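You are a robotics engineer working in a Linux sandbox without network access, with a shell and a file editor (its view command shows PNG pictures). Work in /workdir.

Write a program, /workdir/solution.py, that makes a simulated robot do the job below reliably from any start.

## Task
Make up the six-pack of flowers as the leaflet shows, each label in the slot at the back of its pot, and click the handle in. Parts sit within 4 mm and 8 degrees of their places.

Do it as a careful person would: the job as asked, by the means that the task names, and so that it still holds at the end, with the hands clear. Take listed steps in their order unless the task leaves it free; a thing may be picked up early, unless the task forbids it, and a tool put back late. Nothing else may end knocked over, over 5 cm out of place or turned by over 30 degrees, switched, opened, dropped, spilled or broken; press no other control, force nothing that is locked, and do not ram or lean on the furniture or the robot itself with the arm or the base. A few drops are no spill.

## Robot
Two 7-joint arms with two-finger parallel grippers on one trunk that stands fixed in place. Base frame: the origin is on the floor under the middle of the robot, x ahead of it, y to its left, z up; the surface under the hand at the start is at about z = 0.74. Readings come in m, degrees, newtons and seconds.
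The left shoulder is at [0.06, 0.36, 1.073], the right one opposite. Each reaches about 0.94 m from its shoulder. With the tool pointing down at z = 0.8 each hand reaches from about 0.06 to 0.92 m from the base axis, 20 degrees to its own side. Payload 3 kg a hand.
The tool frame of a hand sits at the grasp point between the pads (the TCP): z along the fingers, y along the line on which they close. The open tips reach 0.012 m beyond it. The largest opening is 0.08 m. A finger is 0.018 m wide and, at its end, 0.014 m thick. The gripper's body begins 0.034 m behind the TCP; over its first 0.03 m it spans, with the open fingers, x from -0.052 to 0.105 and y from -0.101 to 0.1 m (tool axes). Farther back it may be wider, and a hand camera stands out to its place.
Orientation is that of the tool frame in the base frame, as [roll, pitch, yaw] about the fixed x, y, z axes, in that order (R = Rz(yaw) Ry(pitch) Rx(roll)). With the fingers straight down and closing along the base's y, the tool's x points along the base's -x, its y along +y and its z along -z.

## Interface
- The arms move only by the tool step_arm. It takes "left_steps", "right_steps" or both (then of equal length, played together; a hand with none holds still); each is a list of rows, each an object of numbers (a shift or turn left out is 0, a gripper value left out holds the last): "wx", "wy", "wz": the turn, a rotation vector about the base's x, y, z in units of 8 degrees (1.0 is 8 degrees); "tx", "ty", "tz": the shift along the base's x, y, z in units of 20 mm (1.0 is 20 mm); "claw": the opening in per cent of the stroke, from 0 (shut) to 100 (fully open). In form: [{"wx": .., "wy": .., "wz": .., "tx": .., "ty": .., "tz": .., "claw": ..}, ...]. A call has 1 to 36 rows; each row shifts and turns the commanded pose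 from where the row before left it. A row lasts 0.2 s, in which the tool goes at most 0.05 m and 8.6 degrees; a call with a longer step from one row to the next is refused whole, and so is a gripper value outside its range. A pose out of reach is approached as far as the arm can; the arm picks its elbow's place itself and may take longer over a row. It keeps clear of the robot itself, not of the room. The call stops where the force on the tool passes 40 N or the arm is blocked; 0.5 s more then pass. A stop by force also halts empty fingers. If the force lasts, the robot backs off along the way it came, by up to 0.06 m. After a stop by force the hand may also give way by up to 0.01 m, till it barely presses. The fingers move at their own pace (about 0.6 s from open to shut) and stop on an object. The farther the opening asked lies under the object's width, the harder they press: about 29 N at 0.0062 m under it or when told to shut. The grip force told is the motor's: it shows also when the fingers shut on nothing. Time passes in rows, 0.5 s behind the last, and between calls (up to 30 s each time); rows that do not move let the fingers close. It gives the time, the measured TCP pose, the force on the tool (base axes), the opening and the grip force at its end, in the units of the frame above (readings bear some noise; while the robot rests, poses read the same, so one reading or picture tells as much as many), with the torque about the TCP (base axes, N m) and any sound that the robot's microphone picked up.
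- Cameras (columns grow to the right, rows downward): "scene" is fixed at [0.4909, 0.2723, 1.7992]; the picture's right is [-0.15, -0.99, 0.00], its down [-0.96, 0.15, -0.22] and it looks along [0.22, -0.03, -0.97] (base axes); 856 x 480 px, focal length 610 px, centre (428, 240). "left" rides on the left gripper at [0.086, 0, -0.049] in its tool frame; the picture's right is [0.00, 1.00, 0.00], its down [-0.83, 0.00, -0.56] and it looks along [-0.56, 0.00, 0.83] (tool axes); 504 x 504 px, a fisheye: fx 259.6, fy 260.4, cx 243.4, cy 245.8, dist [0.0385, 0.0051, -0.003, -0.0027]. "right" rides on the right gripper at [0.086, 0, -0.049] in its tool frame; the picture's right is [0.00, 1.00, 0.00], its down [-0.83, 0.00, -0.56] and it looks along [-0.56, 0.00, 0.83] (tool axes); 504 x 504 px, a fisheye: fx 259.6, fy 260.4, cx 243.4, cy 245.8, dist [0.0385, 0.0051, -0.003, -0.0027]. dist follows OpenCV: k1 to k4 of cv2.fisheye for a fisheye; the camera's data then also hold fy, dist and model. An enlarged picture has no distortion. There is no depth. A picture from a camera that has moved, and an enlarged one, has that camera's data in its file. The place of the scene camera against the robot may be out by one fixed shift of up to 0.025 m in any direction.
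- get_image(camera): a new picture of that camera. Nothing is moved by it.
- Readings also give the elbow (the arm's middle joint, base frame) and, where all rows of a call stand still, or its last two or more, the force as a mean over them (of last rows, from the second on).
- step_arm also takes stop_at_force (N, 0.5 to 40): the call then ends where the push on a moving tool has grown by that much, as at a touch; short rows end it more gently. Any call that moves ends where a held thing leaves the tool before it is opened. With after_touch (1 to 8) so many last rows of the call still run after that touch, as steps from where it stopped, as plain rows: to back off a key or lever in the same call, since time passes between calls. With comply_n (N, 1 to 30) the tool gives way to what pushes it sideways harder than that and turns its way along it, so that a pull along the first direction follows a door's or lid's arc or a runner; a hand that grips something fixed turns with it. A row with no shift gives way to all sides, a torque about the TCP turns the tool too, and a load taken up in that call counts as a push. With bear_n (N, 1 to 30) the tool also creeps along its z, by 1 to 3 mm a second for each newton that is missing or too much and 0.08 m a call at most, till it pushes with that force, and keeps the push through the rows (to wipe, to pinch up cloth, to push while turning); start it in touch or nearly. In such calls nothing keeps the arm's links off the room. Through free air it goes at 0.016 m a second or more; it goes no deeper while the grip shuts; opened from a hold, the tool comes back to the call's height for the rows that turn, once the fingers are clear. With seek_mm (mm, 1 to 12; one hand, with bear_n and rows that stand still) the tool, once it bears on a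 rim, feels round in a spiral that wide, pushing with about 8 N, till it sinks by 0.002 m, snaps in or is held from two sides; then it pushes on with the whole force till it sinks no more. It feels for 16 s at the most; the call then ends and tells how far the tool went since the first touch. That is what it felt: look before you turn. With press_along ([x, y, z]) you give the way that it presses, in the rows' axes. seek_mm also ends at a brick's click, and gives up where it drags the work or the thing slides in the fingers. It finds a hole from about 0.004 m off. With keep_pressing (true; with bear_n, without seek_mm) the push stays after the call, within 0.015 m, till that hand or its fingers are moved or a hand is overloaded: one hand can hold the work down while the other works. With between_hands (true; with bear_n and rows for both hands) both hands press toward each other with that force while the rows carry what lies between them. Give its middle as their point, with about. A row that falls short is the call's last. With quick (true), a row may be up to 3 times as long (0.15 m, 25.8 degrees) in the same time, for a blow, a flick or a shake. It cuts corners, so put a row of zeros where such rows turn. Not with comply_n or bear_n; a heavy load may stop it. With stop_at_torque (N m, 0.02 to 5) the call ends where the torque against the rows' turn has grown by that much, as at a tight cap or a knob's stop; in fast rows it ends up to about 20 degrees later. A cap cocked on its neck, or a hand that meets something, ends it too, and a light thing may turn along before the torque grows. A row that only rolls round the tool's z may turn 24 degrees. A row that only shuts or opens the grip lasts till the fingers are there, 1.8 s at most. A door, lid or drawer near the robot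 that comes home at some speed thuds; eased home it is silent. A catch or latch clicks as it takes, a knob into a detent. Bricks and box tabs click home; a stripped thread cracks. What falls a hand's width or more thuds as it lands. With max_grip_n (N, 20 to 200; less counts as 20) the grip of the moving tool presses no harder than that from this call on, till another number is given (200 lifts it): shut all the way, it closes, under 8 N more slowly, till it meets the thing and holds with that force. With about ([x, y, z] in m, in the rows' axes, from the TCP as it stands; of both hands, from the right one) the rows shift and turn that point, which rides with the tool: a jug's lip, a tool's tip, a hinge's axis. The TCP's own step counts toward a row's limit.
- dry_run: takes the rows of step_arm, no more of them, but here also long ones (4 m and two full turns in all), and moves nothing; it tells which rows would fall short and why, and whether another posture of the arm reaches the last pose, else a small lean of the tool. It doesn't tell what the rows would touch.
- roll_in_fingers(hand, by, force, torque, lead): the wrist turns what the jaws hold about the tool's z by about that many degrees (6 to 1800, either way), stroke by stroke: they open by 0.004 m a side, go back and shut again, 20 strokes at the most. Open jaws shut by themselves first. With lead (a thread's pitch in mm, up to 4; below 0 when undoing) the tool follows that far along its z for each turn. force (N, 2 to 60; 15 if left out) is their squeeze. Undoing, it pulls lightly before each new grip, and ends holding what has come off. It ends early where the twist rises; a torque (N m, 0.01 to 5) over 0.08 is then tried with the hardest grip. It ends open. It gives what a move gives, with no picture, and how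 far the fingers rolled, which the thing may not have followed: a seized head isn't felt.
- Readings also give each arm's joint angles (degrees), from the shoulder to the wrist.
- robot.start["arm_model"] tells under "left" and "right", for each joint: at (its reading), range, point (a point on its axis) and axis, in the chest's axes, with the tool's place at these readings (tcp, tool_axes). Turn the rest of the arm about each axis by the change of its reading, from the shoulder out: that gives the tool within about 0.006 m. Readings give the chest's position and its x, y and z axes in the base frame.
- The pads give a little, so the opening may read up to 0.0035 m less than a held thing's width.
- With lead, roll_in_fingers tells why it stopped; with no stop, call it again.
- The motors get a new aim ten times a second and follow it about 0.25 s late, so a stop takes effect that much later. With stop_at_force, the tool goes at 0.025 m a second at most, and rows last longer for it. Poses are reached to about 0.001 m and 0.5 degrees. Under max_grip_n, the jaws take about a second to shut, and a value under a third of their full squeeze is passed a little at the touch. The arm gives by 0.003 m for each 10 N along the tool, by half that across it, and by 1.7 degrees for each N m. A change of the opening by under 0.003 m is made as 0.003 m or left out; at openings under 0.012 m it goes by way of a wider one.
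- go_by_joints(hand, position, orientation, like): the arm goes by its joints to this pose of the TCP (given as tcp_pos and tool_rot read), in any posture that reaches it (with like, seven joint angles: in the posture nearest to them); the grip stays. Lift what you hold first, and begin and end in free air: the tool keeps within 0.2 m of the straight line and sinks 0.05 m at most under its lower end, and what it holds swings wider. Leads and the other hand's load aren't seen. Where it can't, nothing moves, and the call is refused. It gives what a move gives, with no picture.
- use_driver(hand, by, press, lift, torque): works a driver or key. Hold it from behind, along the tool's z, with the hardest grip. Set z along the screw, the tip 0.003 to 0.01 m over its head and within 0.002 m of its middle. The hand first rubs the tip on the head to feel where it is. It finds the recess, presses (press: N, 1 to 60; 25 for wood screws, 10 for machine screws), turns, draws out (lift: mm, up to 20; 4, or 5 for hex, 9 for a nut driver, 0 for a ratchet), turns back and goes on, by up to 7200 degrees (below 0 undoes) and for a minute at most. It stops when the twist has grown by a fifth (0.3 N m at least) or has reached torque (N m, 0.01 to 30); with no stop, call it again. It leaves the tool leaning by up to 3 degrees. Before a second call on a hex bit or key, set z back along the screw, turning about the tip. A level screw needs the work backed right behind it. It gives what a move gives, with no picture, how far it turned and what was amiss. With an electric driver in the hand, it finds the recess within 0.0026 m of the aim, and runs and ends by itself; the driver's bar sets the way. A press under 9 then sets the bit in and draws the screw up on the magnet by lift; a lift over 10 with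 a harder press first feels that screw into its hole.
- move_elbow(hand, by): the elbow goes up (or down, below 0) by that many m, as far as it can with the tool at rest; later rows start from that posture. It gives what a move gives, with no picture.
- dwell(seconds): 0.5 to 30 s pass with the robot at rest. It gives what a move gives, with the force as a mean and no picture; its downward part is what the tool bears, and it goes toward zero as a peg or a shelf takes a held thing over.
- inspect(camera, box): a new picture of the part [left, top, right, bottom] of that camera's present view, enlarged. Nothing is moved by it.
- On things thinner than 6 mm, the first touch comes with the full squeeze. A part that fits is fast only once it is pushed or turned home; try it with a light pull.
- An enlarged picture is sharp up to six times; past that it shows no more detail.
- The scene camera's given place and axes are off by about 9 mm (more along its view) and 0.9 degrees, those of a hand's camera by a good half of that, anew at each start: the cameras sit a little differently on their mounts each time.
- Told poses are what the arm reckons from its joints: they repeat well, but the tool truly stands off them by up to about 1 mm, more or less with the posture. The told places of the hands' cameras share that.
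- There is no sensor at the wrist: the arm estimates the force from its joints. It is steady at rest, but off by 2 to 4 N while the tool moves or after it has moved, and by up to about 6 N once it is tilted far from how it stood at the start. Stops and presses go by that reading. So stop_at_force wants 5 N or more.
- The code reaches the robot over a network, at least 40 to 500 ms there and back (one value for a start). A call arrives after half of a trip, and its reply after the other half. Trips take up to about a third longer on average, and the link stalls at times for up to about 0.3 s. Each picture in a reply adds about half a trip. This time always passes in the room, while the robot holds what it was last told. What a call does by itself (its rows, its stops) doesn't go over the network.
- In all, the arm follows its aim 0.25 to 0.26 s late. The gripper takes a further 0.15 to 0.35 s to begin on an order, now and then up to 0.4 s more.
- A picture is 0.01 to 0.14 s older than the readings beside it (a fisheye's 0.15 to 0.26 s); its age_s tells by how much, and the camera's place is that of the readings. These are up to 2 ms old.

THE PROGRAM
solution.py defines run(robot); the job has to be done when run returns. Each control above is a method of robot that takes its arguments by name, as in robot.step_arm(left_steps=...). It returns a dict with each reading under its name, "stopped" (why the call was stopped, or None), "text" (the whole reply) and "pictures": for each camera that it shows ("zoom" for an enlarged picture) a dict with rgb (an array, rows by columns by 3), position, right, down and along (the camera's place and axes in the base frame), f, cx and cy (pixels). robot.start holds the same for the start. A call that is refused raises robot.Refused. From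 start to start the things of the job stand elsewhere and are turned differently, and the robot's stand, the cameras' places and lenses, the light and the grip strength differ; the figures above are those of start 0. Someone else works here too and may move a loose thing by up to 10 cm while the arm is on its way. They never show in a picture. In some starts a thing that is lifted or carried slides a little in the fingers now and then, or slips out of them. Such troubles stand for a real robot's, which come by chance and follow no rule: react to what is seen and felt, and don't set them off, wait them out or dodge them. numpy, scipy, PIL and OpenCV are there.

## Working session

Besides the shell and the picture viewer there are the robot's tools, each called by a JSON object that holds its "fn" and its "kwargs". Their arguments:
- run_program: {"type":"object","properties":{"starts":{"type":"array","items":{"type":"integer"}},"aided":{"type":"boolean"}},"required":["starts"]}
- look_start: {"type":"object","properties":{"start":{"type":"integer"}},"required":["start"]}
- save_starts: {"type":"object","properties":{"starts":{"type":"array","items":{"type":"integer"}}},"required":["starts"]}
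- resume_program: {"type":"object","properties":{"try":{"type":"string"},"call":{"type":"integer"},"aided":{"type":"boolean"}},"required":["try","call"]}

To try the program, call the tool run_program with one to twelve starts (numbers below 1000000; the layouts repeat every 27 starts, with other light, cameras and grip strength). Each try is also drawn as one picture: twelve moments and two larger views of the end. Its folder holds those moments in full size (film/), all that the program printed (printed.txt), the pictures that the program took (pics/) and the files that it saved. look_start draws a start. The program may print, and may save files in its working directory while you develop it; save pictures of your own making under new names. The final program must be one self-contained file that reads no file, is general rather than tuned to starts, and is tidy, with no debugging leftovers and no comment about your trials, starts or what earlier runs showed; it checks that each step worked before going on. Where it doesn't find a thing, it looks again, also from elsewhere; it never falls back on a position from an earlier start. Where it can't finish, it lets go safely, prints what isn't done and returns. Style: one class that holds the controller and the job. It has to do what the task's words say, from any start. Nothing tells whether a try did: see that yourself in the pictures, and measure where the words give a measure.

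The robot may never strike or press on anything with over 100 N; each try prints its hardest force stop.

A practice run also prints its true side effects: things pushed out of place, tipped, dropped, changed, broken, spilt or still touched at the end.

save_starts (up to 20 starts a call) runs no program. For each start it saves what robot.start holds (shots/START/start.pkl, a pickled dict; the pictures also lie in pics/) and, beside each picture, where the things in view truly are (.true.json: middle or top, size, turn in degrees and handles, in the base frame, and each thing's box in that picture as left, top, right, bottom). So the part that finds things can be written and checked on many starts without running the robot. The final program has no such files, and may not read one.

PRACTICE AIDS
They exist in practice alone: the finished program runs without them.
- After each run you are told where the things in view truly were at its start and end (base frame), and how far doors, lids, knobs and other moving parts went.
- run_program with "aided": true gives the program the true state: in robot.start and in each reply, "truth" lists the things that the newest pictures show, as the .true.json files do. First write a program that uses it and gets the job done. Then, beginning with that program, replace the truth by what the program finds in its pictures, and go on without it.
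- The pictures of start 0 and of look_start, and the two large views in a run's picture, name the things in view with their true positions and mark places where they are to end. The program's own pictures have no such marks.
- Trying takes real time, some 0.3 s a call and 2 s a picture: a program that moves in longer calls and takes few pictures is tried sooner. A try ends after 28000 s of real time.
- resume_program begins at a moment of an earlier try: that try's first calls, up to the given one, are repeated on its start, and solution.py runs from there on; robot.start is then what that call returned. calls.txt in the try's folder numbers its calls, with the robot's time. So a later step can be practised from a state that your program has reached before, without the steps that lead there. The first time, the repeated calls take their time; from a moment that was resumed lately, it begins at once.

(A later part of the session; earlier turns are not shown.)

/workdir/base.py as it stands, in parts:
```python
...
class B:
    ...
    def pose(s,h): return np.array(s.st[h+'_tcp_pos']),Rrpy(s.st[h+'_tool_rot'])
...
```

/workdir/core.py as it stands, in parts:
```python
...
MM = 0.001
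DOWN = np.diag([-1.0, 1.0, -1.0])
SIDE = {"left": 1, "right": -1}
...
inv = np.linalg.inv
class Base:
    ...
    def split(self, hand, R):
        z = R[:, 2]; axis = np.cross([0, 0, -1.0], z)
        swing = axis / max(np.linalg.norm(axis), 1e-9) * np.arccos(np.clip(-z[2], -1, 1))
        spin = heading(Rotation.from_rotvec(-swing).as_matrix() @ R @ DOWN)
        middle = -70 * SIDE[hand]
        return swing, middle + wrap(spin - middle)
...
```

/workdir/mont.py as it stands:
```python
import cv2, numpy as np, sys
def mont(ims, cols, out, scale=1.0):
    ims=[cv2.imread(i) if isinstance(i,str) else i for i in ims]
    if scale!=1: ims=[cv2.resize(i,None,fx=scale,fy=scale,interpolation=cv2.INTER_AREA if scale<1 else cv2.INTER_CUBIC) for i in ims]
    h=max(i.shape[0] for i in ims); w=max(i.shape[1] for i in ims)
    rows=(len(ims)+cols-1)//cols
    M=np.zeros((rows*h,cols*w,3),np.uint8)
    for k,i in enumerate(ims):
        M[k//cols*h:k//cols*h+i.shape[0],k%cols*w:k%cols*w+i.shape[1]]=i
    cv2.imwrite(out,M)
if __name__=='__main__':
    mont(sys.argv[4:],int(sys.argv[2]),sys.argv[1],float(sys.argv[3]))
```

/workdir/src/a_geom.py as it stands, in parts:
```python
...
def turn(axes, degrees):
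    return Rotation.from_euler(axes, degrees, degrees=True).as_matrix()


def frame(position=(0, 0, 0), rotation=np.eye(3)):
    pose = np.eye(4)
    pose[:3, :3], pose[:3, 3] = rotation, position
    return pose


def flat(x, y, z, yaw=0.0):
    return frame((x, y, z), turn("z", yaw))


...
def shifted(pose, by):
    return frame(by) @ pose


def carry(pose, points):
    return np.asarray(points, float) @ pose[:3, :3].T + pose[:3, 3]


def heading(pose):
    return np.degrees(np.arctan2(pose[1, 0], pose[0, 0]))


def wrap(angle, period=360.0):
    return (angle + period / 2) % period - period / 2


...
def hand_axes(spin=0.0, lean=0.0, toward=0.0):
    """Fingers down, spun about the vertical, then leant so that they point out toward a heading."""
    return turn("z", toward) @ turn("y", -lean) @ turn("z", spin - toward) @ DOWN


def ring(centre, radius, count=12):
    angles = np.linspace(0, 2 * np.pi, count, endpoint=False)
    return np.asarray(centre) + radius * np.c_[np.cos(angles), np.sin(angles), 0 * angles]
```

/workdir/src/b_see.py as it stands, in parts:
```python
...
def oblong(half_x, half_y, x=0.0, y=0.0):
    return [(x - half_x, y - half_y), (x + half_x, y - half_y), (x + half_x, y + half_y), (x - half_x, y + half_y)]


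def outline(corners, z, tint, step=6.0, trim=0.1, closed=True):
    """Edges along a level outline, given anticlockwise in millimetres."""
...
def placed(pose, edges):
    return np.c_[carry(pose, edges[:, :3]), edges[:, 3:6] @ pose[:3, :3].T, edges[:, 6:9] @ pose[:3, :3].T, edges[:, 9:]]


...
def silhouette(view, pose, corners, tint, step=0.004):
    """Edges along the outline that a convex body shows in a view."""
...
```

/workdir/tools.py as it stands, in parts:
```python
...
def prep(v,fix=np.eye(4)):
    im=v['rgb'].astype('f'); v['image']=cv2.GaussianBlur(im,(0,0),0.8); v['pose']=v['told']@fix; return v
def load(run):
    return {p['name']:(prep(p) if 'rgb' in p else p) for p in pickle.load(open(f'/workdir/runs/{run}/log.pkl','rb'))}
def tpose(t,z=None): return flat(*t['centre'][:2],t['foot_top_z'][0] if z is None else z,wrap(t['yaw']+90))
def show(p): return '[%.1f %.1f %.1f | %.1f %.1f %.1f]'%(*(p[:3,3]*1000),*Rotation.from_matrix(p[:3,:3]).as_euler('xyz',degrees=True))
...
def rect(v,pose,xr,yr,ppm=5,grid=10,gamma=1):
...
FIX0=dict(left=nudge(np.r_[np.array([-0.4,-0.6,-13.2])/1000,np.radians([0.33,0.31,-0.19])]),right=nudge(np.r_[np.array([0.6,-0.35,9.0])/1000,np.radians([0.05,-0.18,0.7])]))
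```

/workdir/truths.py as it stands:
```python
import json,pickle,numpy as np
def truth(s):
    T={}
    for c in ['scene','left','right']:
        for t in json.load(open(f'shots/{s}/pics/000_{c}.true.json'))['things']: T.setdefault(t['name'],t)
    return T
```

View /workdir/v/a.png

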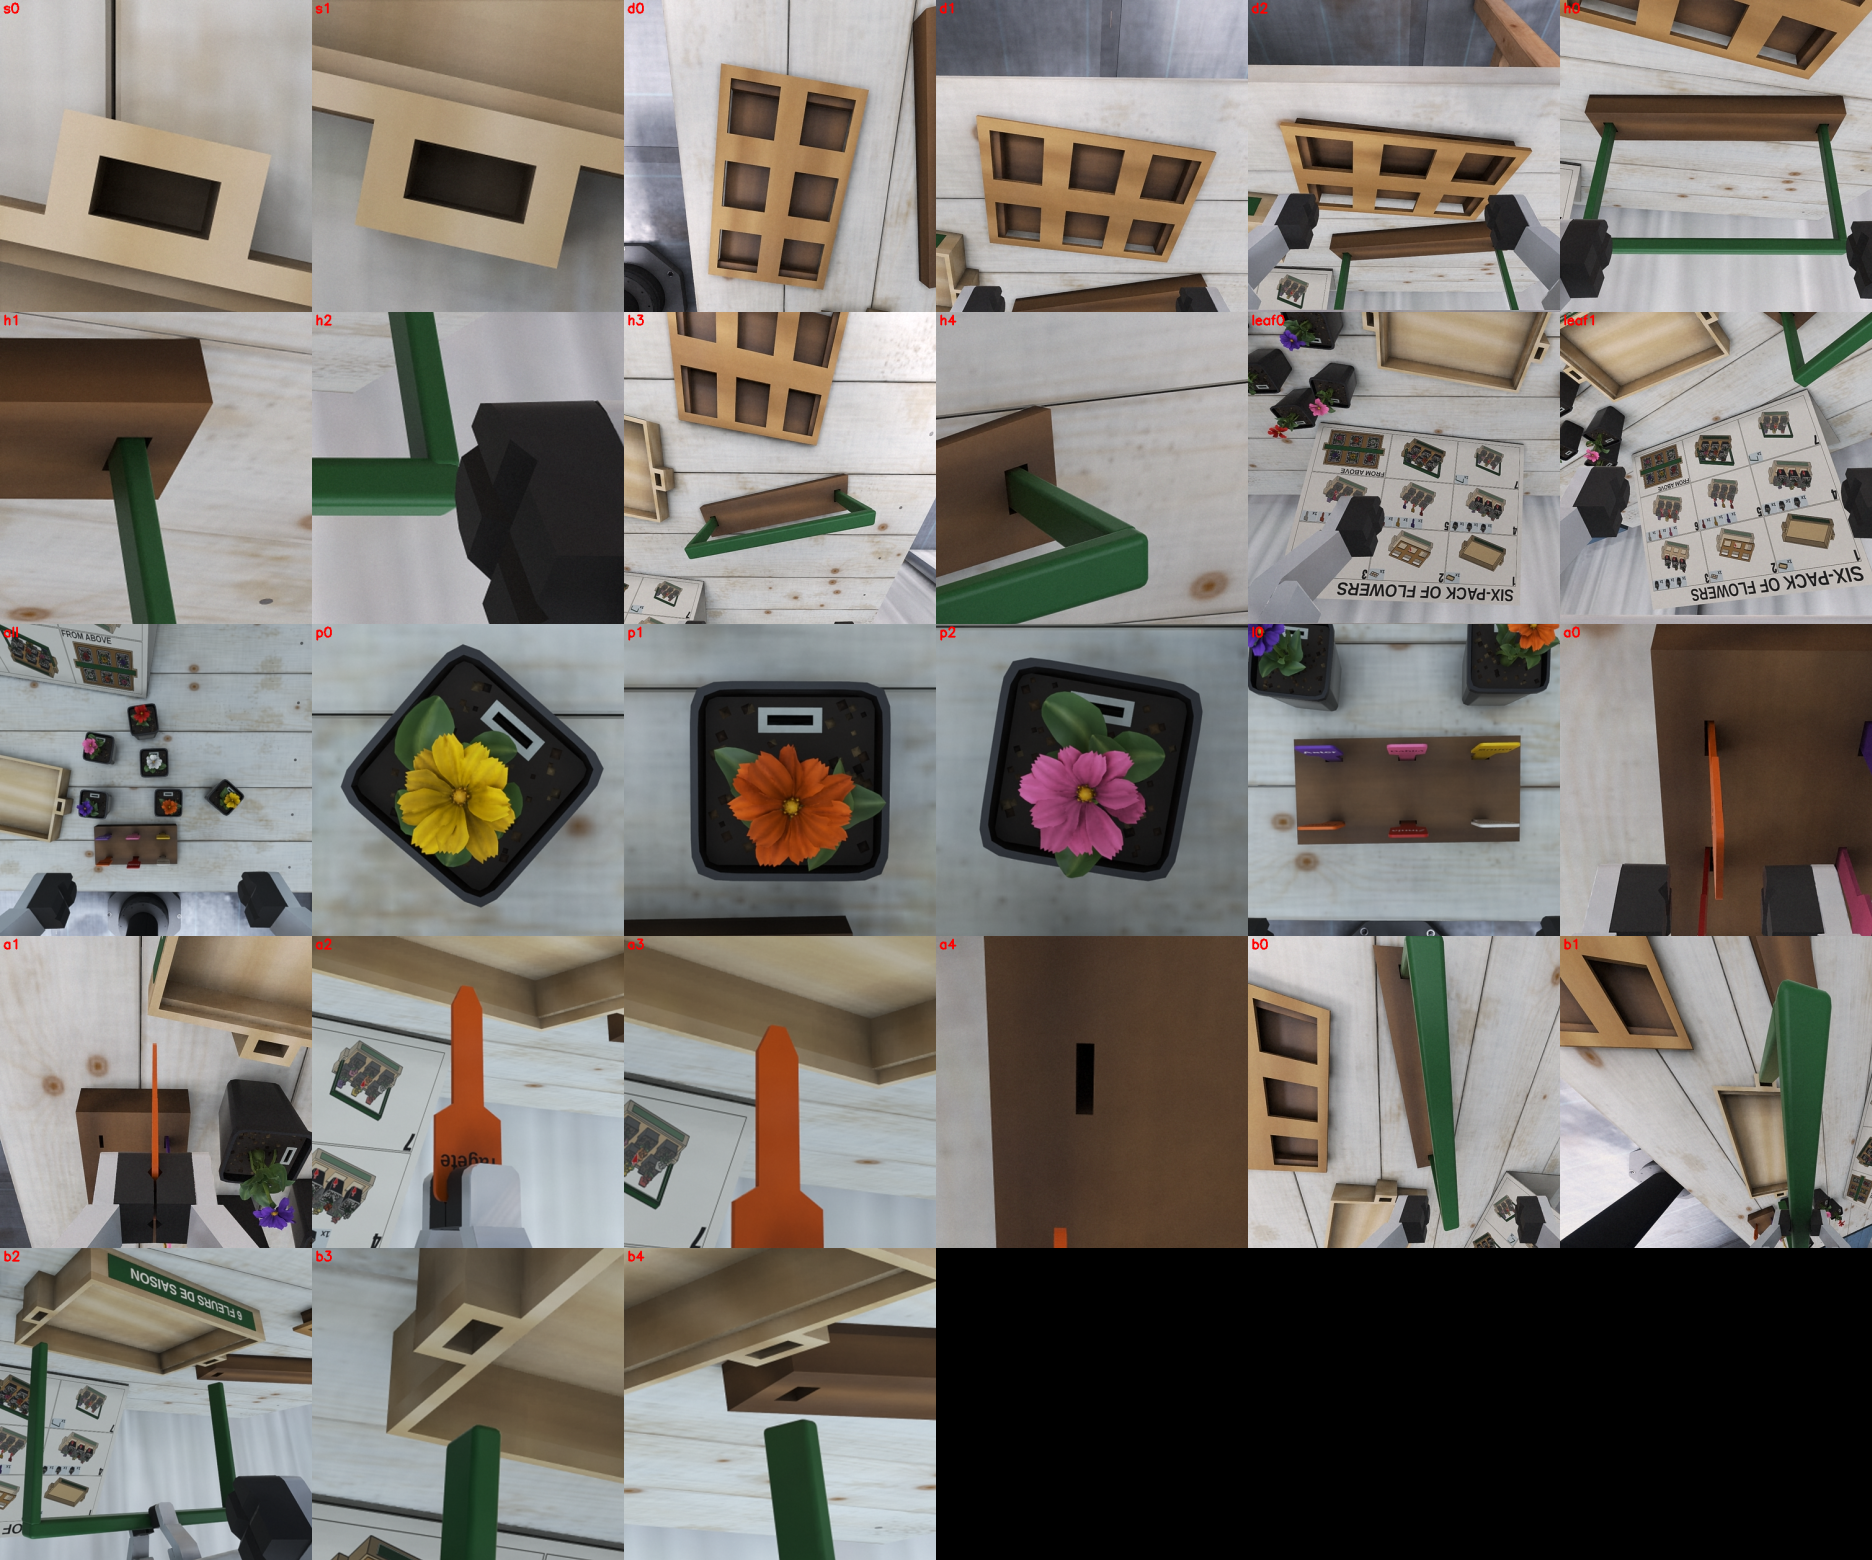

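```bash
cd /workdir && python3 - <<'EOF'
from tools import *
L=load('007_start0'); M=load('008_start0')
for v in [*L.values(),*M.values()]: prep(v,FIX0[v['hand']])
a=rect(L['l0'],flat(.6487,-.0345,.764,1-90),(-85,85),(-50,50),5,10,0.7)
v=L['p1']
p,s=fit([v],pot_edges,flat(.738,-.099,.74,0),[.005,.005,1e-4,1e-4,1e-4,.2],(12,8,5,3,2)); print(show(p),s)
b=rect(v,p@flat(0,0,.056,-90),(-30,30),(-30,30),12,5,0.6)
v=M['a2']
c=rect(v,v['tool']@frame((0,0,0),np.array([[1,0,0],[0,0,1],[0,-1,0.]])),(-20,20),(-85,5),8,5,0.7)
mont([a,b,c],3,'v/a.png',0.75)
EOF
```

```text
[737.9 -100.8 740.0 | -0.0 0.0 -0.6] 0.8125
```

View /workdir/v/a.png

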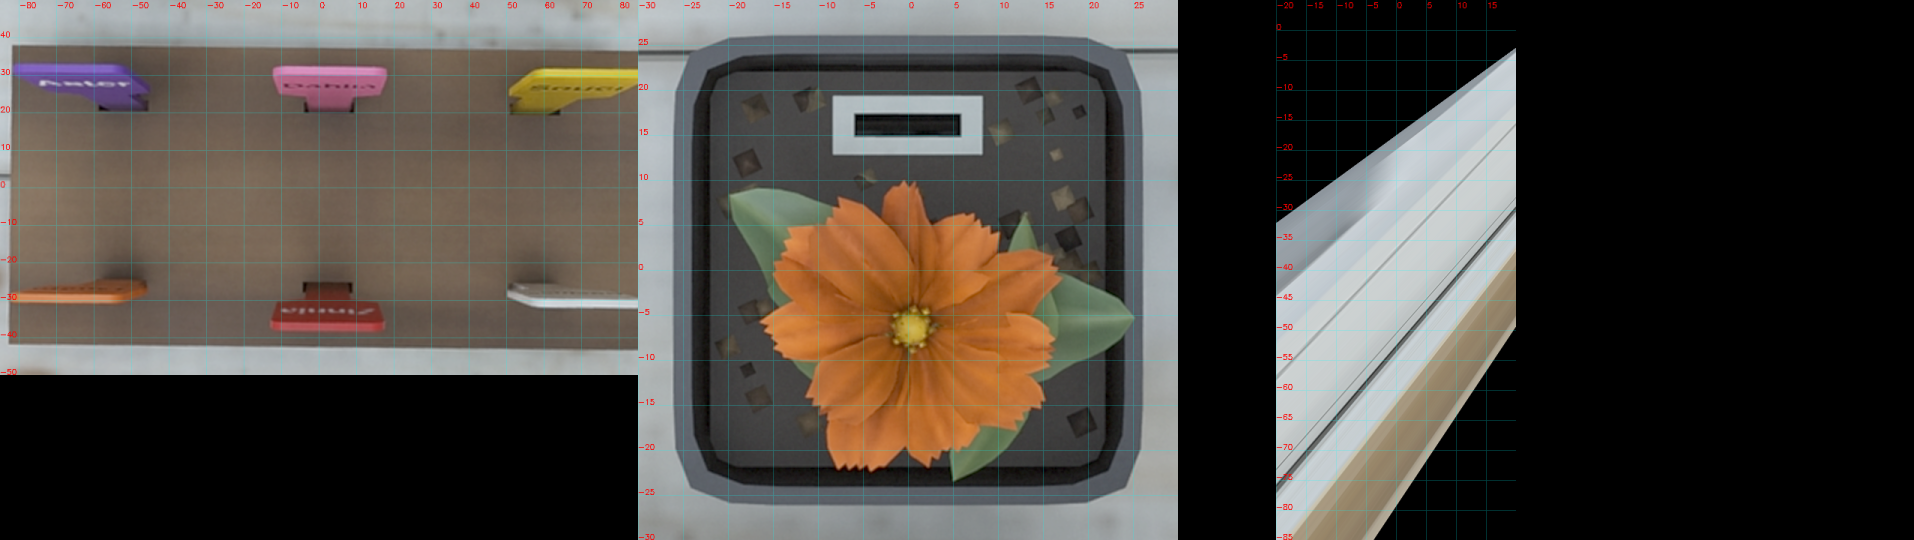

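```bash
cd /workdir && cat > src/c_parts.py <<'EOF'

def both_ends(edges):
    return np.vstack([edges, placed(flat(0, 0, 0, 180), edges)])


def rounded_square(half, z):
    side = np.array([[half, -0.77 * half, z], [half, 0.77 * half, z], [0.93 * half, 0.93 * half, z]]) * MM
    return np.vstack([side @ turn("z", angle).T for angle in (0, 90, 180, 270)])


def boxes(*spans):
    """Boxes as low and high corners, from their spans along x, y and z in millimetres."""
    return np.sort(np.array(spans, float), axis=2).transpose(0, 2, 1) * MM


# The parts' own axes: origin under the middle, x to the back, y to the left.
LUGS = both_ends(np.vstack([outline(oblong(9.4, 4.4, 0, 117), 36, DARKER, 3, 0.2),
                            outline([(16, 111), (16, 127), (-16, 127), (-16, 111)], 36, ANY, 6, 0.2, False)]))
CARRIER = np.vstack([outline(oblong(70, 106), 36, DARKER), outline(oblong(75, 111), 36, ANY, 9), LUGS])
ROWS = (("purple", "yellow", "red"), ("pink", "orange", "white"))
HOLES = {colour: (x, y) for row, x in zip(ROWS, (36, -36)) for colour, y in zip(row, (-72, 0, 72))}
DECK = np.vstack([outline(oblong(69, 105), 4, ANY, 12)]
                 + [outline(oblong(23.2, 23.2, *hole), 4, DARKER, 10, 0.2) for hole in HOLES.values()])
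POT = np.vstack([rounded_square(26, 56), rounded_square(26, 51), rounded_square(19, 0)])
POT_RIM = outline(oblong(26, 26), 56, DARKER, 6, 0.18)
SLOT = np.array([16.3, 0, 51]) * MM
SLOT_FRAME = outline(oblong(3.4, 8.5, SLOT[0] / MM), SLOT[2] / MM, LIGHTER, 2, 0.2)
BLOOM = np.array([-4, 0, 99]) * MM
BLOCK = outline(oblong(40, 85), 24, DARKER, 8)
BLOCK_SLOTS = [(x, y) for x in (-24, 24) for y in (55, 0, -55)]

# Rough bodies, for keeping clear of things and for telling what hides what.
BODIES = {
    "pot": boxes([(-26, 26), (-26, 26), (0, 56)], [(-17, 9), (-13, 13), (56, 86)], [(-13, 5), (-9, 9), (86, 103)]),
    "carrier": boxes([(-75, 75), (-111, 111), (0, 36)], [(-16, 16), (-127, 127), (0, 36)]),
    "deck": boxes([(-69, 69), (-105, 105), (0, 4)]),
    "block": boxes([(-40, 40), (-85, 85), (0, 24)], [(-27, -20), (-67, 67), (24, 75)], [(21, 28), (-67, 67), (24, 75)]),
    "handle": boxes([(-9, 9), (-121, 121), (138, 149)], [(-9, 9), (113, 121), (0, 138)], [(-9, 9), (-121, -113), (0, 138)]),
}


def hand_body(opening):
    half = opening / MM / 2
    fingers = [[(-9.5, 9.5), (side * half, side * (half + thick)), z]
               for side in (1, -1) for thick, z in ((14.5, (-6.5, 12)), (20, (-15, -6.5)), (26, (-34, -15)))]
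    return boxes([(-21, 21), (-102, 102), (-100, -34)], [(-52, 0), (-16, 16), (-85, -49)],
                 [(20, 105), (-22, 22), (-85, -47)], [(-45, 45), (-45, 45), (-220, -95)], *fingers)


def skin(body):
    """Points over the tops and halfway down the sides of a body's boxes."""
    points = []
    for low, high in body:
        xs, ys = (np.linspace(a, b, int((b - a) / 0.011) + 2) for a, b in zip(low[:2], high[:2]))
        points += [(x, y, z) for x in xs for y in ys for z in (high[2], (low[2] + high[2]) / 2)
                   if z == high[2] or x in xs[[0, -1]] or y in ys[[0, -1]]]
    return np.array(points)


SKINS = {kind: skin(body) for kind, body in BODIES.items()}


def clearance(pose, body, points):
    local = carry(inv(pose), points)
    local = local[norm(local, axis=1) < 0.25]
    beyond = np.maximum(np.maximum(body[:, :1] - local, local - body[:, 1:]), 0)
    return float(np.sqrt((beyond ** 2).sum(-1).min(initial=1.0)))


def stretch(hand, pose):
    """How far the arm is stretched at a pose of its tool; 1 is its limit."""
    axis = pose[:3, 2]
    arm = np.array([0.06, 0.36 * SIDE[hand], 1.073]) - (pose[:3, 3] - 0.2074 * axis)
    return np.hypot(arm @ axis, norm(arm - arm @ axis * axis) - 0.088) / 0.7185


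def pot_edges(view, pose):
    return silhouette(view, pose, POT, DARKER)

EOF
cat > t4.py <<'EOF'
from tools import *
from truths import truth
# lean, ahead, height
GR=[(30,16,55),(35,13,55),(25,18.5,57),(40,10,55),(30,16,59),(25,17.5,60),(45,8,55)]
def grasp(pose,g,side=0):
    lean,ahead,h=g
    return pose@flat(0,0,0,side)@frame((-ahead*MM,0,h*MM),hand_axes(180,lean,0))
def spin_ok(hand,pose):
    z=pose[:3,2]; w=pose[:3,3]-0.2074*z; az=np.degrees(np.arctan2(w[1]-.36*SIDE[hand],w[0]-.06))
    axis=np.cross(-UP,z); sw=axis/max(norm(axis),1e-9)*np.arccos(-z[2])
    s=heading(Rotation.from_rotvec(-sw).as_matrix()@pose[:3,:3]@DOWN)-az
    return abs(wrap(s+57*SIDE[hand]))<158
def obstacles(at,skip):
    return np.vstack([carry(p,SKINS['pot' if n in HOLES else n]) for n,p in at.items() if n not in skip])
def option(hand,pose,pts,sides=(0,),grs=GR,margin=0.003):
    for side in sides:
      for g in grs:
        G=grasp(pose,g,side); H=shifted(G,.12*UP)
        if max(stretch(hand,G),stretch(hand,H),stretch(hand,shifted(G,.06*UP)))>0.992 or not spin_ok(hand,G): continue
        for o in (.07,.06):
            if min(clearance(shifted(G,d*UP),hand_body(o),pts) for d in(0,.012,.025))>margin: return g,side,o
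def layout(s):
    T=truth(s); at={c:tpose(T[c+' flower']) for c in HOLES}; at['carrier']=tpose(T['plant carrier'])
    ls=[tpose(T[c+' label']) for c in HOLES]; at['block']=flat(*np.mean([p[:2,3] for p in ls],0),TABLE,heading(ls[0]))
    return at
if __name__=='__main__':
  for s in range(27):
    at=layout(s); o=[]
    for c in HOLES:
        pts=obstacles(at,[c]); far=np.array([[9.,9,9]])
        r=''
        for h in SIDE:
            for side,t in((0,'f'),(-90,'l'),(90,'r')):
                k=option(h,at[c],pts,(side,))
                r+=(t if k else '.' if option(h,at[c],far,(side,)) else ' ')
            r+='|'
        o.append(c[:3]+':'+r)
    print('%2d'%s,*o)
EOF
time python3 t4.py
```

```text
 0 pur:fl.|f  | yel:.  |f  | red:   |.  | pin:.  |.  | ora:f  |f..| whi:.  |. .|
 1 pur:f  |flr| yel:f. |f. | red:   |   | pin:f  |   | ora:.  |.l.| whi:.  |...|
 2 pur:.  |. .| yel:.  |.. | red:   |.  | pin:.  |.  | ora:.  |.  | whi:   |.  |
 3 pur:.  |.  | yel:f  |fl | red:.  |.  | pin:.  |   | ora:.. |.  | whi:   |f  |
 4 pur:f  |f  | yel:.  |.. | red:   |.  | pin:.  |.  | ora:.  |...| whi:   |.  |
 5 pur:f  |flr| yel:.  |.. | red:   |f  | pin:f  |   | ora:f  |f  | whi:   |. r|
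 6 pur:f r|flr| yel:   |f.r| red:.  |.  | pin:.  |.  | ora:.  |..r| whi:   |f  |
 7 pur:.  |.  | yel:f  |f. | red:.  |.  | pin:.  |.  | ora:f  |f..| whi:   |f. |
 8 pur:f  |f  | yel:.  |fl.| red:   |.  | pin:f  |   | ora:.  |..r| whi:   |..r|
 9 pur:f r|flr| yel:.  |.. | red:   |.  | pin:f  |f  | ora:.  |...| whi:   |.  |
10 pur:f..|f  | yel:   |flr| red:   |f  | pin:.  |.  | ora:.. |.  | whi:   |.  |
11 pur:fl |f  | yel:f  |f. | red: . |.. | pin:.  |.  | ora:.  |..r| whi:   |f  |
12 pur:.  |.  | yel:f  |f.r| red:.  |.  | pin:.  |.  | ora:.. |.  | whi:   |   |
13 pur:.  |. .| yel:.  |..r| red:.  |. .| pin:.  |.  | ora:f  |f..| whi:   |.  |
14 pur:.  |. .| yel:   |fl.| red:   |.  | pin:.  |.  | ora:f. |f  | whi:   |f. |
15 pur:.  |. .| yel:   |flr| red:.  |.  | pin:.  |.  | ora:f  |f.r| whi:   |f  |
16 pur:.  |.  | yel:   |f.r| red:   |.  | pin:.  |   | ora:f. |f  | whi:   |f  |
17 pur:f  |f r| yel:f  |fl | red:   |.  | pin:.  |.  | ora:flr|flr| whi:   |f  |
18 pur:.  |.  | yel:f  |f..| red:   |.  | pin:.  |   | ora:.  |...| whi:   |.  |
19 pur:fl.|f  | yel:.  |f..| red:.  |.lr| pin:f  |f  | ora:f.r|f r| whi:   |..r|
20 pur:.  |. .| yel:f  |f.r| red:   |.  | pin:f  |.  | ora:.  |.  | whi:   |.  |
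21 pur:f  |f  | yel:   |flr| red:   |.  | pin:.  |.  | ora:.  |.  | whi:   |f  |
22 pur:.  |.l.| yel:f  |f.r| red:.  |.  | pin:.  |.  | ora:.  |...| whi:   |. .|
23 pur:f  |f .| yel:   |.. | red:   |.  | pin:.  |.  | ora:f  |fl | whi:   |f  |
24 pur:f  |f  | yel:fl |fl.| red:   |.  | pin:f  |f  | ora:.  |.  | whi: . |f.r|
25 pur:fl |f  | yel:.  |.. | red:.  |.  | pin:f  |   | ora:.  |.. | whi:   |.. |
26 pur:.  |. .| yel:   |f.r| red:   |.  | pin:.  |.  | ora:f  |f..| whi:   |.  |
real	0m5.410s
user	0m5.171s
sys	0m0.411s
```

```bash
cd /workdir && cat > t5.py <<'EOF'
from t4 import *
import itertools
def cyl(r,z,n=10): return ring((-.004,0,z*MM),r*MM,n)
SKINS['pot']=np.vstack([skin(BODIES['pot'][:1]),cyl(14,72),cyl(14,86),cyl(8,93),cyl(8,101),cyl(0,102,1)])
def hb(o):
    b=hand_body(o); b[0,:,0]=(-.0195,.0195); return b
def G_(pose,side,lean,h):
    edge=19.5*np.cos(np.radians(lean))-34*np.sin(np.radians(lean))
    ahead=max(edge+10.5+4*np.cos(np.radians(side)),4+12*np.sin(np.radians(lean))*0.3)
    if ahead>22.5: return None
    return grasp(pose,(lean,ahead,h),side)
def option(hand,pose,pts,sides,leans=(30,25,35,20,40,45,15,50,55,10),margin=0.002):
    for side in sides:
      for lean in leans:
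       for h in (56,60):
        G=G_(pose,side,lean,h)
        if G is None or stretch(hand,G)>0.996 or not spin_ok(hand,G): continue
        back=-G[:3,2]*[1,1,0]
        for o in (.06,):
            if min(clearance(shifted(G,d*UP+0.3*d*back),hb(o),pts) for d in(0,.012,.025))>margin: return side,lean,h
def peel(at,sides):
    at=dict(at); order=[]
    while True:
        for c in HOLES:
            if c in at:
                pts=obstacles(at,[c]); k=option('left',at[c],pts,(0,))
                k2=k or option('right',at[c],pts,(0,)) or option('left',at[c],pts,sides) or option('right',at[c],pts,sides)
                if k2: order.append(c[:3]+('*' if k else '')+str(k2[:2]).replace(' ','')); del at[c]; break
        else: return order,[c for c in HOLES if c in at]
if __name__=='__main__':
  for s in range(27):
    o,rest=peel(layout(s),(90,-90,180)); print(s,*o,'STUCK' if rest else '',*rest)
EOF
time python3 t5.py
```

```text
0 pur*(0,30) yel*(0,30) pin*(0,50) ora*(0,30) whi*(0,30) red(0,30) 
1 pur*(0,25) yel*(0,30) pin*(0,30) red(0,55) ora*(0,30) whi*(0,30) 
2 yel*(0,50) whi(0,45) red(0,25) pin*(0,35) pur(90,30) ora*(0,30) 
3 pur*(0,25) yel*(0,30) pin*(0,30) ora*(0,30) red*(0,30) whi(0,30) 
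4 pur*(0,30) yel(-90,30) ora*(0,30) red*(0,50) pin*(0,30) whi(0,30) 
5 pur*(0,25) yel(180,25) red(0,30) pin*(0,30) ora*(0,30) whi(0,30) 
6 pur*(0,30) yel(0,30) red(0,20) pin*(0,30) ora*(0,30) whi(0,30) 
7 pur*(0,50) yel*(0,30) ora*(0,30) red*(0,50) pin*(0,30) whi(0,30) 
8 pur*(0,30) yel*(0,35) pin*(0,30) red(0,30) ora*(0,30) whi(0,30) 
9 pur*(0,30) yel(180,25) pin*(0,30) ora*(0,30) red(0,30) whi(0,30) 
10 pur*(0,30) yel(0,30) red(0,30) pin*(0,30) ora*(0,25) whi(0,30) 
11 pur*(0,25) yel*(0,30) red(0,20) pin*(0,30) ora*(0,30) whi(0,30) 
12 pur*(0,45) yel*(0,30) pin*(0,30) ora*(0,30) red*(0,35) whi(0,50) 
13 yel(90,30) ora*(0,25) pur*(0,30) red*(0,30) pin*(0,30) whi(0,30) 
14 yel(0,30) ora*(0,30) pur*(0,30) pin*(0,30) red(0,30) whi(0,30) 
15 pur*(0,30) yel(0,30) ora*(0,25) red*(0,30) pin*(0,30) whi(0,30) 
16 yel(0,30) ora*(0,30) pur*(0,30) pin*(0,45) whi(0,25) red*(0,50) 
17 pur*(0,30) yel*(0,30) pin*(0,30) ora*(0,30) whi(0,30) red(0,30) 
18 yel*(0,25) pin*(0,30) ora*(0,25) pur*(0,30) red(0,50) whi(0,30) 
19 pur*(0,30) yel*(0,30) red*(0,30) pin*(0,30) ora*(0,30) whi(0,30) 
20 pur(-90,25) yel*(0,40) pin*(0,30) red(0,30) ora*(0,30) whi(0,30) 
21 pur*(0,30) yel(0,30) ora*(0,30) pin*(0,30) whi(0,30) red(0,30) 
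22 pur(-90,30) yel*(0,30) pin*(0,30) ora*(0,30) red*(0,50) whi(0,30) 
23 pur*(0,30) yel(180,20) pin*(0,30) ora*(0,25) whi(0,30) red(0,30) 
24 pur*(0,30) yel*(0,30) red(0,30) pin*(0,30) ora*(0,30) whi(0,30) 
25 pur*(0,30) yel(180,25) red*(0,40) pin*(0,30) ora*(0,30) whi(0,30) 
26 yel*(0,45) ora*(0,25) pur*(0,30) red(0,50) pin*(0,30) whi(0,30) 
real	0m3.665s
user	0m3.481s
sys	0m0.300s
```

```bash
cd /workdir && python3 - <<'EOF'
import re
s=open('src/c_parts.py').read()
s=s[:s.index('# Rough bodies')]
s+='''# Rough bodies, for keeping clear of things and for telling what hides what.
BODIES = {
    "pot": boxes([(-26, 26), (-26, 26), (0, 56)], [(-22, 14), (-18, 18), (56, 103)]),
    "carrier": boxes([(-75, 75), (-111, 111), (0, 36)], [(-16, 16), (-127, 127), (0, 36)]),
    "deck": boxes([(-69, 69), (-105, 105), (0, 4)]),
    "block": boxes([(-40, 40), (-85, 85), (0, 24)], [(-25, -20), (-67, 67), (24, 75)], [(23, 28), (-67, 67), (24, 75)]),
    "handle": boxes([(-9, 9), (-121, 121), (138, 149)], [(-9, 9), (113, 121), (0, 138)], [(-9, 9), (-121, -113), (0, 138)]),
    "stand": boxes([(-25, 25), (-140, 140), (-5, 18)]),
}


def hand_body(opening):
    half = opening / MM / 2
    fingers = [[(-9.5, 9.5), (side * half, side * (half + thick)), z]
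               for side in (1, -1) for thick, z in ((14.5, (-6.5, 12)), (20, (-15, -6.5)), (26, (-34, -15)))]
    palm = [[(-thick, thick), (-102, 102), z] for thick, z in ((19.5, (-45, -34)), (24, (-70, -45)), (30, (-100, -70)))]
    return boxes(*palm, [(-52, 0), (-16, 16), (-85, -49)], [(20, 105), (-22, 22), (-85, -47)],
                 [(-45, 45), (-45, 45), (-220, -95)], *fingers)


def skin(body):
    """Points over the tops and halfway down the sides of a body's boxes."""
    points = []
    for low, high in body:
        xs, ys = (np.linspace(a, b, int((b - a) / 0.013) + 2) for a, b in zip(low[:2], high[:2]))
        points += [(x, y, z) for x in xs for y in ys for z in (high[2], (low[2] + high[2]) / 2)
                   if z == high[2] or x in xs[[0, -1]] or y in ys[[0, -1]]]
    return np.array(points)


SKINS = {kind: skin(body) for kind, body in BODIES.items()}
SKINS["pot"] = np.vstack([skin(BODIES["pot"][:1])] + [ring((BLOOM[0], 0, z * MM), radius * MM)
                                                       for radius, z in ((14, 72), (14, 86), (8, 93), (8, 102))])


def kind_of(name):
    return "pot" if name in HOLES else name.split()[-1]


def clearance(pose, body, points):
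    local = carry(inv(pose), points)
    local = local[((local > body.min((0, 1)) - 0.03) & (local < body.max((0, 1)) + 0.03)).all(1)]
    beyond = np.maximum(np.maximum(body[:, :1] - local, local - body[:, 1:]), 0)
    return float(np.sqrt((beyond ** 2).sum(-1).min(initial=0.03 ** 2)))


def lean_and_spin(hand, pose):
    """A tool's orientation as a lean (rotation vector) after a spin, counted about the middle of the wrist's range."""
    axis = np.cross(-UP, pose[:3, 2])
    lean = axis / max(norm(axis), 1e-9) * np.arccos(np.clip(-pose[2, 2], -1, 1))
    spin = heading(Rotation.from_rotvec(-lean).as_matrix() @ pose[:3, :3] @ DOWN)
    return lean, wrap(spin + 70 * SIDE[hand]) - 70 * SIDE[hand]


def within_reach(hand, pose, most=0.994):
    """Whether the arm gets its tool to a pose without stretching past a share of its length."""
    axis = pose[:3, 2]
    arm = pose[:3, 3] - 0.2074 * axis - (0.06, 0.36 * SIDE[hand], 1.073)
    if not 0.25 < np.hypot(arm @ axis, norm(arm - arm @ axis * axis) - 0.088) < most * 0.7185:
        return False
    return abs(lean_and_spin(hand, pose)[1] - np.degrees(np.arctan2(arm[1], arm[0])) + 57 * SIDE[hand]) < 156


def pot_grip(side, lean, height):
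    """The tool in a pot's axes: it leans away from the plant, so that the palm passes it, with the camera on top."""
    palm_edge = 19.5 * np.cos(np.radians(lean)) - 34 * np.sin(np.radians(lean))
    ahead = max(palm_edge + 11 + 4 * np.cos(np.radians(side)), 7)
    return flat(0, 0, 0, side) @ frame((-ahead * MM, 0, height * MM), hand_axes(180, lean))


POT_GRIPS = {side: [pot_grip(side, lean, height) for lean in (30, 35, 25, 40, 45, 50, 20, 55) for height in (55, 59)]
             for side in (0, 90, -90, 180)}


def above(grasp, height):
    """Where a leaning hand comes from: above the grasp and a little behind it."""
    return shifted(grasp, height * (UP - 0.3 * grasp[:3, 2] * (1, 1, 0)))


def pot_edges(view, pose):
    return silhouette(view, pose, POT, DARKER)

'''
open('src/c_parts.py','w').write(s)
EOF
cat > src/e_plan.py <<'EOF'
    # Planning the pots' moves

    def obstacles(self, *but):
        return np.vstack([carry(pose, SKINS[kind_of(name)]) for name, pose in self.at.items()
                          if name not in but and name not in self.done and kind_of(name) in SKINS])

    def seat(self, colour):
        return self.at["carrier"] @ flat(HOLES[colour][0] * MM, HOLES[colour][1] * MM, POT_SEAT)

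    @staticmethod
    def grip_fits(hand, grasp, points, margin):
        return (all(within_reach(hand, above(grasp, height)) for height in (0, 0.07))
                and all(clearance(above(grasp, height), hand_body(0.06), points) > margin for height in (0, 0.012, 0.025)))

    def grips(self, hand, pose, points, margin, sides=(0,)):
        return (grip for side in sides for grip in POT_GRIPS[side] if self.grip_fits(hand, pose @ grip, points, margin))

    def direct_grip(self, colour, pose, points, margin):
        """A grip with which the left hand takes a pot from a pose straight to its hole."""
        return next((grip for grip in self.grips("left", pose, points, margin)
                     if self.grip_fits("left", self.seat(colour) @ grip, points, margin)), None)

    def any_grip(self, colour, points, margin):
        return next(((hand, grip) for sides in ((0,), (90, -90, 180)) for hand in SIDE
                     for grip in self.grips(hand, self.at[colour], points, margin, sides)), None)

    def free_spots(self, colour, near):
        """Places for a pot between the things on the table, the nearest first."""
        points = self.obstacles(colour)[:, :2]
        low, high = self.ground.min(0), self.ground.max(0)
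        spots = [(x, y) for x in np.arange(low[0], high[0], 0.015) for y in np.arange(low[1], high[1], 0.015)
                 if cv2.pointPolygonTest(self.ground, (x, y), True) > 0.03 and norm(points - (x, y), axis=1).min() > 0.048]
        return sorted(spots, key=lambda spot: norm(spot - near[:2, 3]))

    def parking(self, colour, wanted, margin, handy):
        """A hand, grip and place that put a pot out of the others' way and, if handy, within the left hand's reach."""
        others = [name for name in HOLES if name != colour and name not in self.done]
        points, fixed = self.obstacles(colour), self.obstacles(*HOLES)
        ways = [self.seat(name) @ POT_GRIPS[0][0] for name in (others if handy else wanted) if name != colour]
        for name in others:
            if handy or name in wanted:
                way = self.any_grip(name, points[norm(points - self.at[name][:3, 3], axis=1) > 0.11], margin) \
                    or self.any_grip(name, fixed, margin)
                ways += [self.at[name] @ way[1]] if way else []
        later = np.vstack([points] + [carry(self.seat(name), SKINS["pot"]) for name in ROWS[0]])
        takes = [(hand, grip) for sides in ((0,), (90,), (-90,), (180,)) for hand in SIDE
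                 for grip in list(self.grips(hand, self.at[colour], points, margin, sides))[:3]]
        for x, y in self.free_spots(colour, self.at[colour]) if takes else ():
            body = carry(flat(x, y, TABLE), SKINS["pot"])
            if any(clearance(way, hand_body(0.07), body) < 0.012 for way in ways):
                continue
            for yaw in (0, -15, -30, 15, 30):
                spot = flat(x, y, TABLE, yaw)
                take = next((take for take in takes if self.grip_fits(take[0], spot @ take[1], later, 0.008)), None)
                if take and (not handy or self.direct_grip(colour, spot, later, 0.008) is not None):
                    return *take, spot
        return None

    def next_pot_move(self, wanted):
        """The pot to move next, with hand, grip and place (None for its hole); the roomiest way is tried first."""
        loose = [name for name in HOLES if name not in self.done]
        for margin in (0.008, 0.005, 0.003, 0.001):
            for colour in wanted:
                grip = self.direct_grip(colour, self.at[colour], self.obstacles(colour), margin)
                if grip is not None:
                    return colour, "left", grip, None

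            def urgency(name):
                frees = any(self.any_grip(other, self.obstacles(other, name), margin)
                            and not self.any_grip(other, self.obstacles(other), margin) for other in wanted)
                return name not in wanted, not frees, min(gap(self.at[name], self.at[other]) for other in wanted)

            for handy in (True, False):
                for colour in sorted(loose, key=urgency):
                    if self.parked[colour] < (2 if handy and colour in wanted else 1):
                        move = self.parking(colour, wanted, margin, handy)
                        if move:
                            return colour, *move
        return None
EOF
cat > t6.py <<'EOF'
import glob,sys,time,numpy as np,cv2
from truths import truth
src=''.join(open(f).read() for f in sorted(glob.glob('src/[abc]_*.py')))+'POT_SEAT=0.004\nclass P:\n'+open('src/e_plan.py').read()
exec(src)
def tpose(t): return flat(*t['centre'][:2],t['foot_top_z'][0],wrap(t['yaw']+90))
def sim(s,verbose=False):
    T=truth(s); p=P(); at=p.at={c:tpose(T[c+' flower']) for c in HOLES}; at['carrier']=tpose(T['plant carrier'])
    ls=[tpose(T[c+' label']) for c in HOLES]; at['block']=flat(*np.mean([q[:2,3] for q in ls],0),TABLE,heading(ls[0]))
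    at['deck']=tpose(T['pot deck']); at['handle']=at['stand']=tpose(T['carrier handle'])
    p.done=[]; p.parked={c:0 for c in HOLES}
    p.ground=cv2.convexHull(p.obstacles()[:,:2].astype('f'))[:,0]
    out=[]; t=time.time()
    for row in ROWS:
        while wanted:=[c for c in row if c not in p.done]:
            m=p.next_pot_move(wanted)
            if m is None: return out+['STUCK']
            c,h,g,spot=m; G=at[c]@g
            cl=min(clearance(above(G,k),hand_body(.06),p.obstacles(c)) for k in(0,.012,.025))
            d='%s%s%d/%d'%(c[:3],'' if spot is None else '>'+h[0].upper(),round(np.degrees(np.arccos(-g[2,2]))),cl*1000)
            if spot is None: p.done.append(c)
            else: d+='(%.2f,%.2f)'%tuple(spot[:2,3]); at[c]=spot; p.parked[c]+=1
            out.append(d)
    return out+['%.0fs'%(time.time()-t)]
from multiprocessing import Pool
if __name__=='__main__':
    for s,o in enumerate(Pool(2).map(sim,range(27),1)): print(s,*o)
EOF
export OMP_NUM_THREADS=1 OPENBLAS_NUM_THREADS=1; time python3 t6.py
```

```text
0 pur20/9 ora>L30/9(0.62,0.24) yel30/20 whi>L30/28(0.79,-0.11) pin>L30/27(0.85,0.07) red>R30/13(0.88,-0.05) STUCK
1 pur20/8 yel30/10 pin>L30/30(0.89,0.08) ora>R25/18(0.69,-0.03) whi>L30/20(0.75,-0.16) red>R55/16(0.89,-0.07) STUCK
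2 yel>R25/8(0.73,-0.17) STUCK
3 yel20/9 pin>L25/5(0.65,0.10) pur25/3 ora>L20/9(0.71,-0.18) red30/28 pin25/9 ora30/9 whi>R30/30(0.80,-0.15) whi55/9 5s
4 pur20/8 yel>R20/24(0.73,-0.18) STUCK
5 pur20/8 ora>L30/16(0.76,-0.06) yel30/12 whi>R30/30(0.76,-0.19) pin>L30/30(0.91,0.15) red>R40/15(0.90,-0.04) STUCK
6 pur30/13 whi>R30/25(0.71,0.03) yel>R30/30(0.76,-0.17) yel30/1 ora>R30/13(0.74,-0.11) red30/8 pin30/12 ora20/8 whi30/13 3s
7 yel25/8 ora>L30/8(0.59,0.26) pur30/16 whi>R30/30(0.71,-0.18) red50/4 pin30/30 ora30/30 whi30/11 1s
8 pur25/9 pin>L30/19(0.88,0.05) whi>R35/10(0.62,0.33) ora>L30/9(0.76,-0.07) yel>R30/30(0.71,-0.19) yel20/9 red>R30/17(0.89,-0.09) STUCK
9 pur30/18 yel>R20/9(0.75,-0.16) pin>L20/5(0.85,0.03) ora>R20/9(0.73,0.02) yel30/14 red>R30/14(0.85,-0.09) STUCK
10 pur30/10 ora>L20/9(0.72,-0.07) yel>R30/30(0.72,-0.18) red>R30/13(0.84,-0.09) yel30/5 pin>L55/3(0.87,0.02) STUCK
11 pur20/8 yel30/9 ora>R20/13(0.69,-0.13) whi>R30/30(0.63,0.17) red>R30/13(0.80,-0.07) red30/15 pin30/30 ora20/9 whi30/11 3s
12 yel30/20 pur40/3 ora>L30/30(0.70,-0.07) pin>L30/8(0.85,0.05) red35/16 pin30/30 ora30/8 whi>R50/30(0.85,-0.07) whi55/30 2s
13 yel>R40/9(0.62,0.13) yel30/30 ora>L25/6(0.74,-0.14) pur20/8 red>R25/9(0.83,-0.08) red30/10 pin30/30 ora30/8 whi>R30/30(0.81,-0.14) whi50/26 3s
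14 ora>L20/8(0.63,0.10) pur30/8 pin>L30/30(0.81,0.03) yel>R30/30(0.75,-0.18) yel35/30 whi>R30/30(0.80,-0.15) red>R30/14(0.89,-0.08) STUCK
15 ora>L20/8(0.83,0.14) pur30/23 whi>R30/30(0.71,0.02) yel>R30/30(0.74,-0.19) yel35/4 red30/1 pin30/15 ora30/25 whi30/9 3s
16 yel>R30/24(0.76,-0.16) whi>R25/5(0.62,0.32) ora>L20/5(0.85,0.12) pur30/21 yel25/11 red>R30/8(0.86,-0.04) red45/8 ora30/25 pin30/30 whi30/28 5s
17 pur30/12 yel30/16 whi>R30/13(0.80,-0.15) pin>L30/16(0.86,0.01) ora>L20/9(0.62,0.04) red>R30/12(0.87,-0.06) STUCK
18 yel20/8 ora>L20/12(0.73,-0.15) pur30/25 whi>R30/11(0.73,0.00) pin>L30/21(0.85,0.05) red>R30/19(0.85,-0.09) STUCK
19 pur30/11 whi>R30/10(0.61,0.32) pin>L20/8(0.82,0.01) ora>L30/30(0.62,0.04) yel>R30/22(0.80,-0.20) red30/12 STUCK
20 pin>L20/8(0.86,0.06) ora>R20/8(0.60,0.15) pur30/11 yel40/14 red>R25/10(0.89,-0.07) whi>R55/1(0.78,-0.15) STUCK
21 pur30/8 whi>R30/23(0.60,0.32) ora>L20/12(0.73,0.02) pin>L30/16(0.85,0.04) yel>R30/30(0.76,-0.19) red>R30/14(0.90,-0.08) yel50/3 STUCK
22 yel30/8 whi>R30/30(0.59,0.11) pur>R30/13(0.71,-0.01) pur20/8 ora>L20/13(0.70,-0.01) red50/8 pin30/22 ora20/9 whi30/30 2s
23 ora>L20/8(0.87,0.12) pur30/20 yel50/10 pin>L30/13(0.78,-0.02) whi>R30/18(0.80,-0.15) red>R30/14(0.89,-0.08) STUCK
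24 pur25/9 yel30/19 pin>L30/16(0.82,0.04) ora>L30/24(0.76,-0.08) whi>R30/30(0.61,0.10) red>R30/12(0.88,-0.06) STUCK
25 pur20/9 pin>L30/17(0.75,0.01) yel>R20/10(0.65,0.07) yel30/9 whi>R20/10(0.65,0.07) ora>L20/8(0.74,-0.12) red>R30/12(0.84,-0.08) STUCK
26 yel45/11 ora>L20/9(0.73,-0.13) pur30/8 pin>L30/10(0.85,0.02) red>R45/2(0.77,-0.02) red30/11 pin30/30 ora30/8 whi>R30/30(0.82,-0.13) whi45/30 1s
real	1m6.703s
user	2m0.203s
sys	0m0.093s
```

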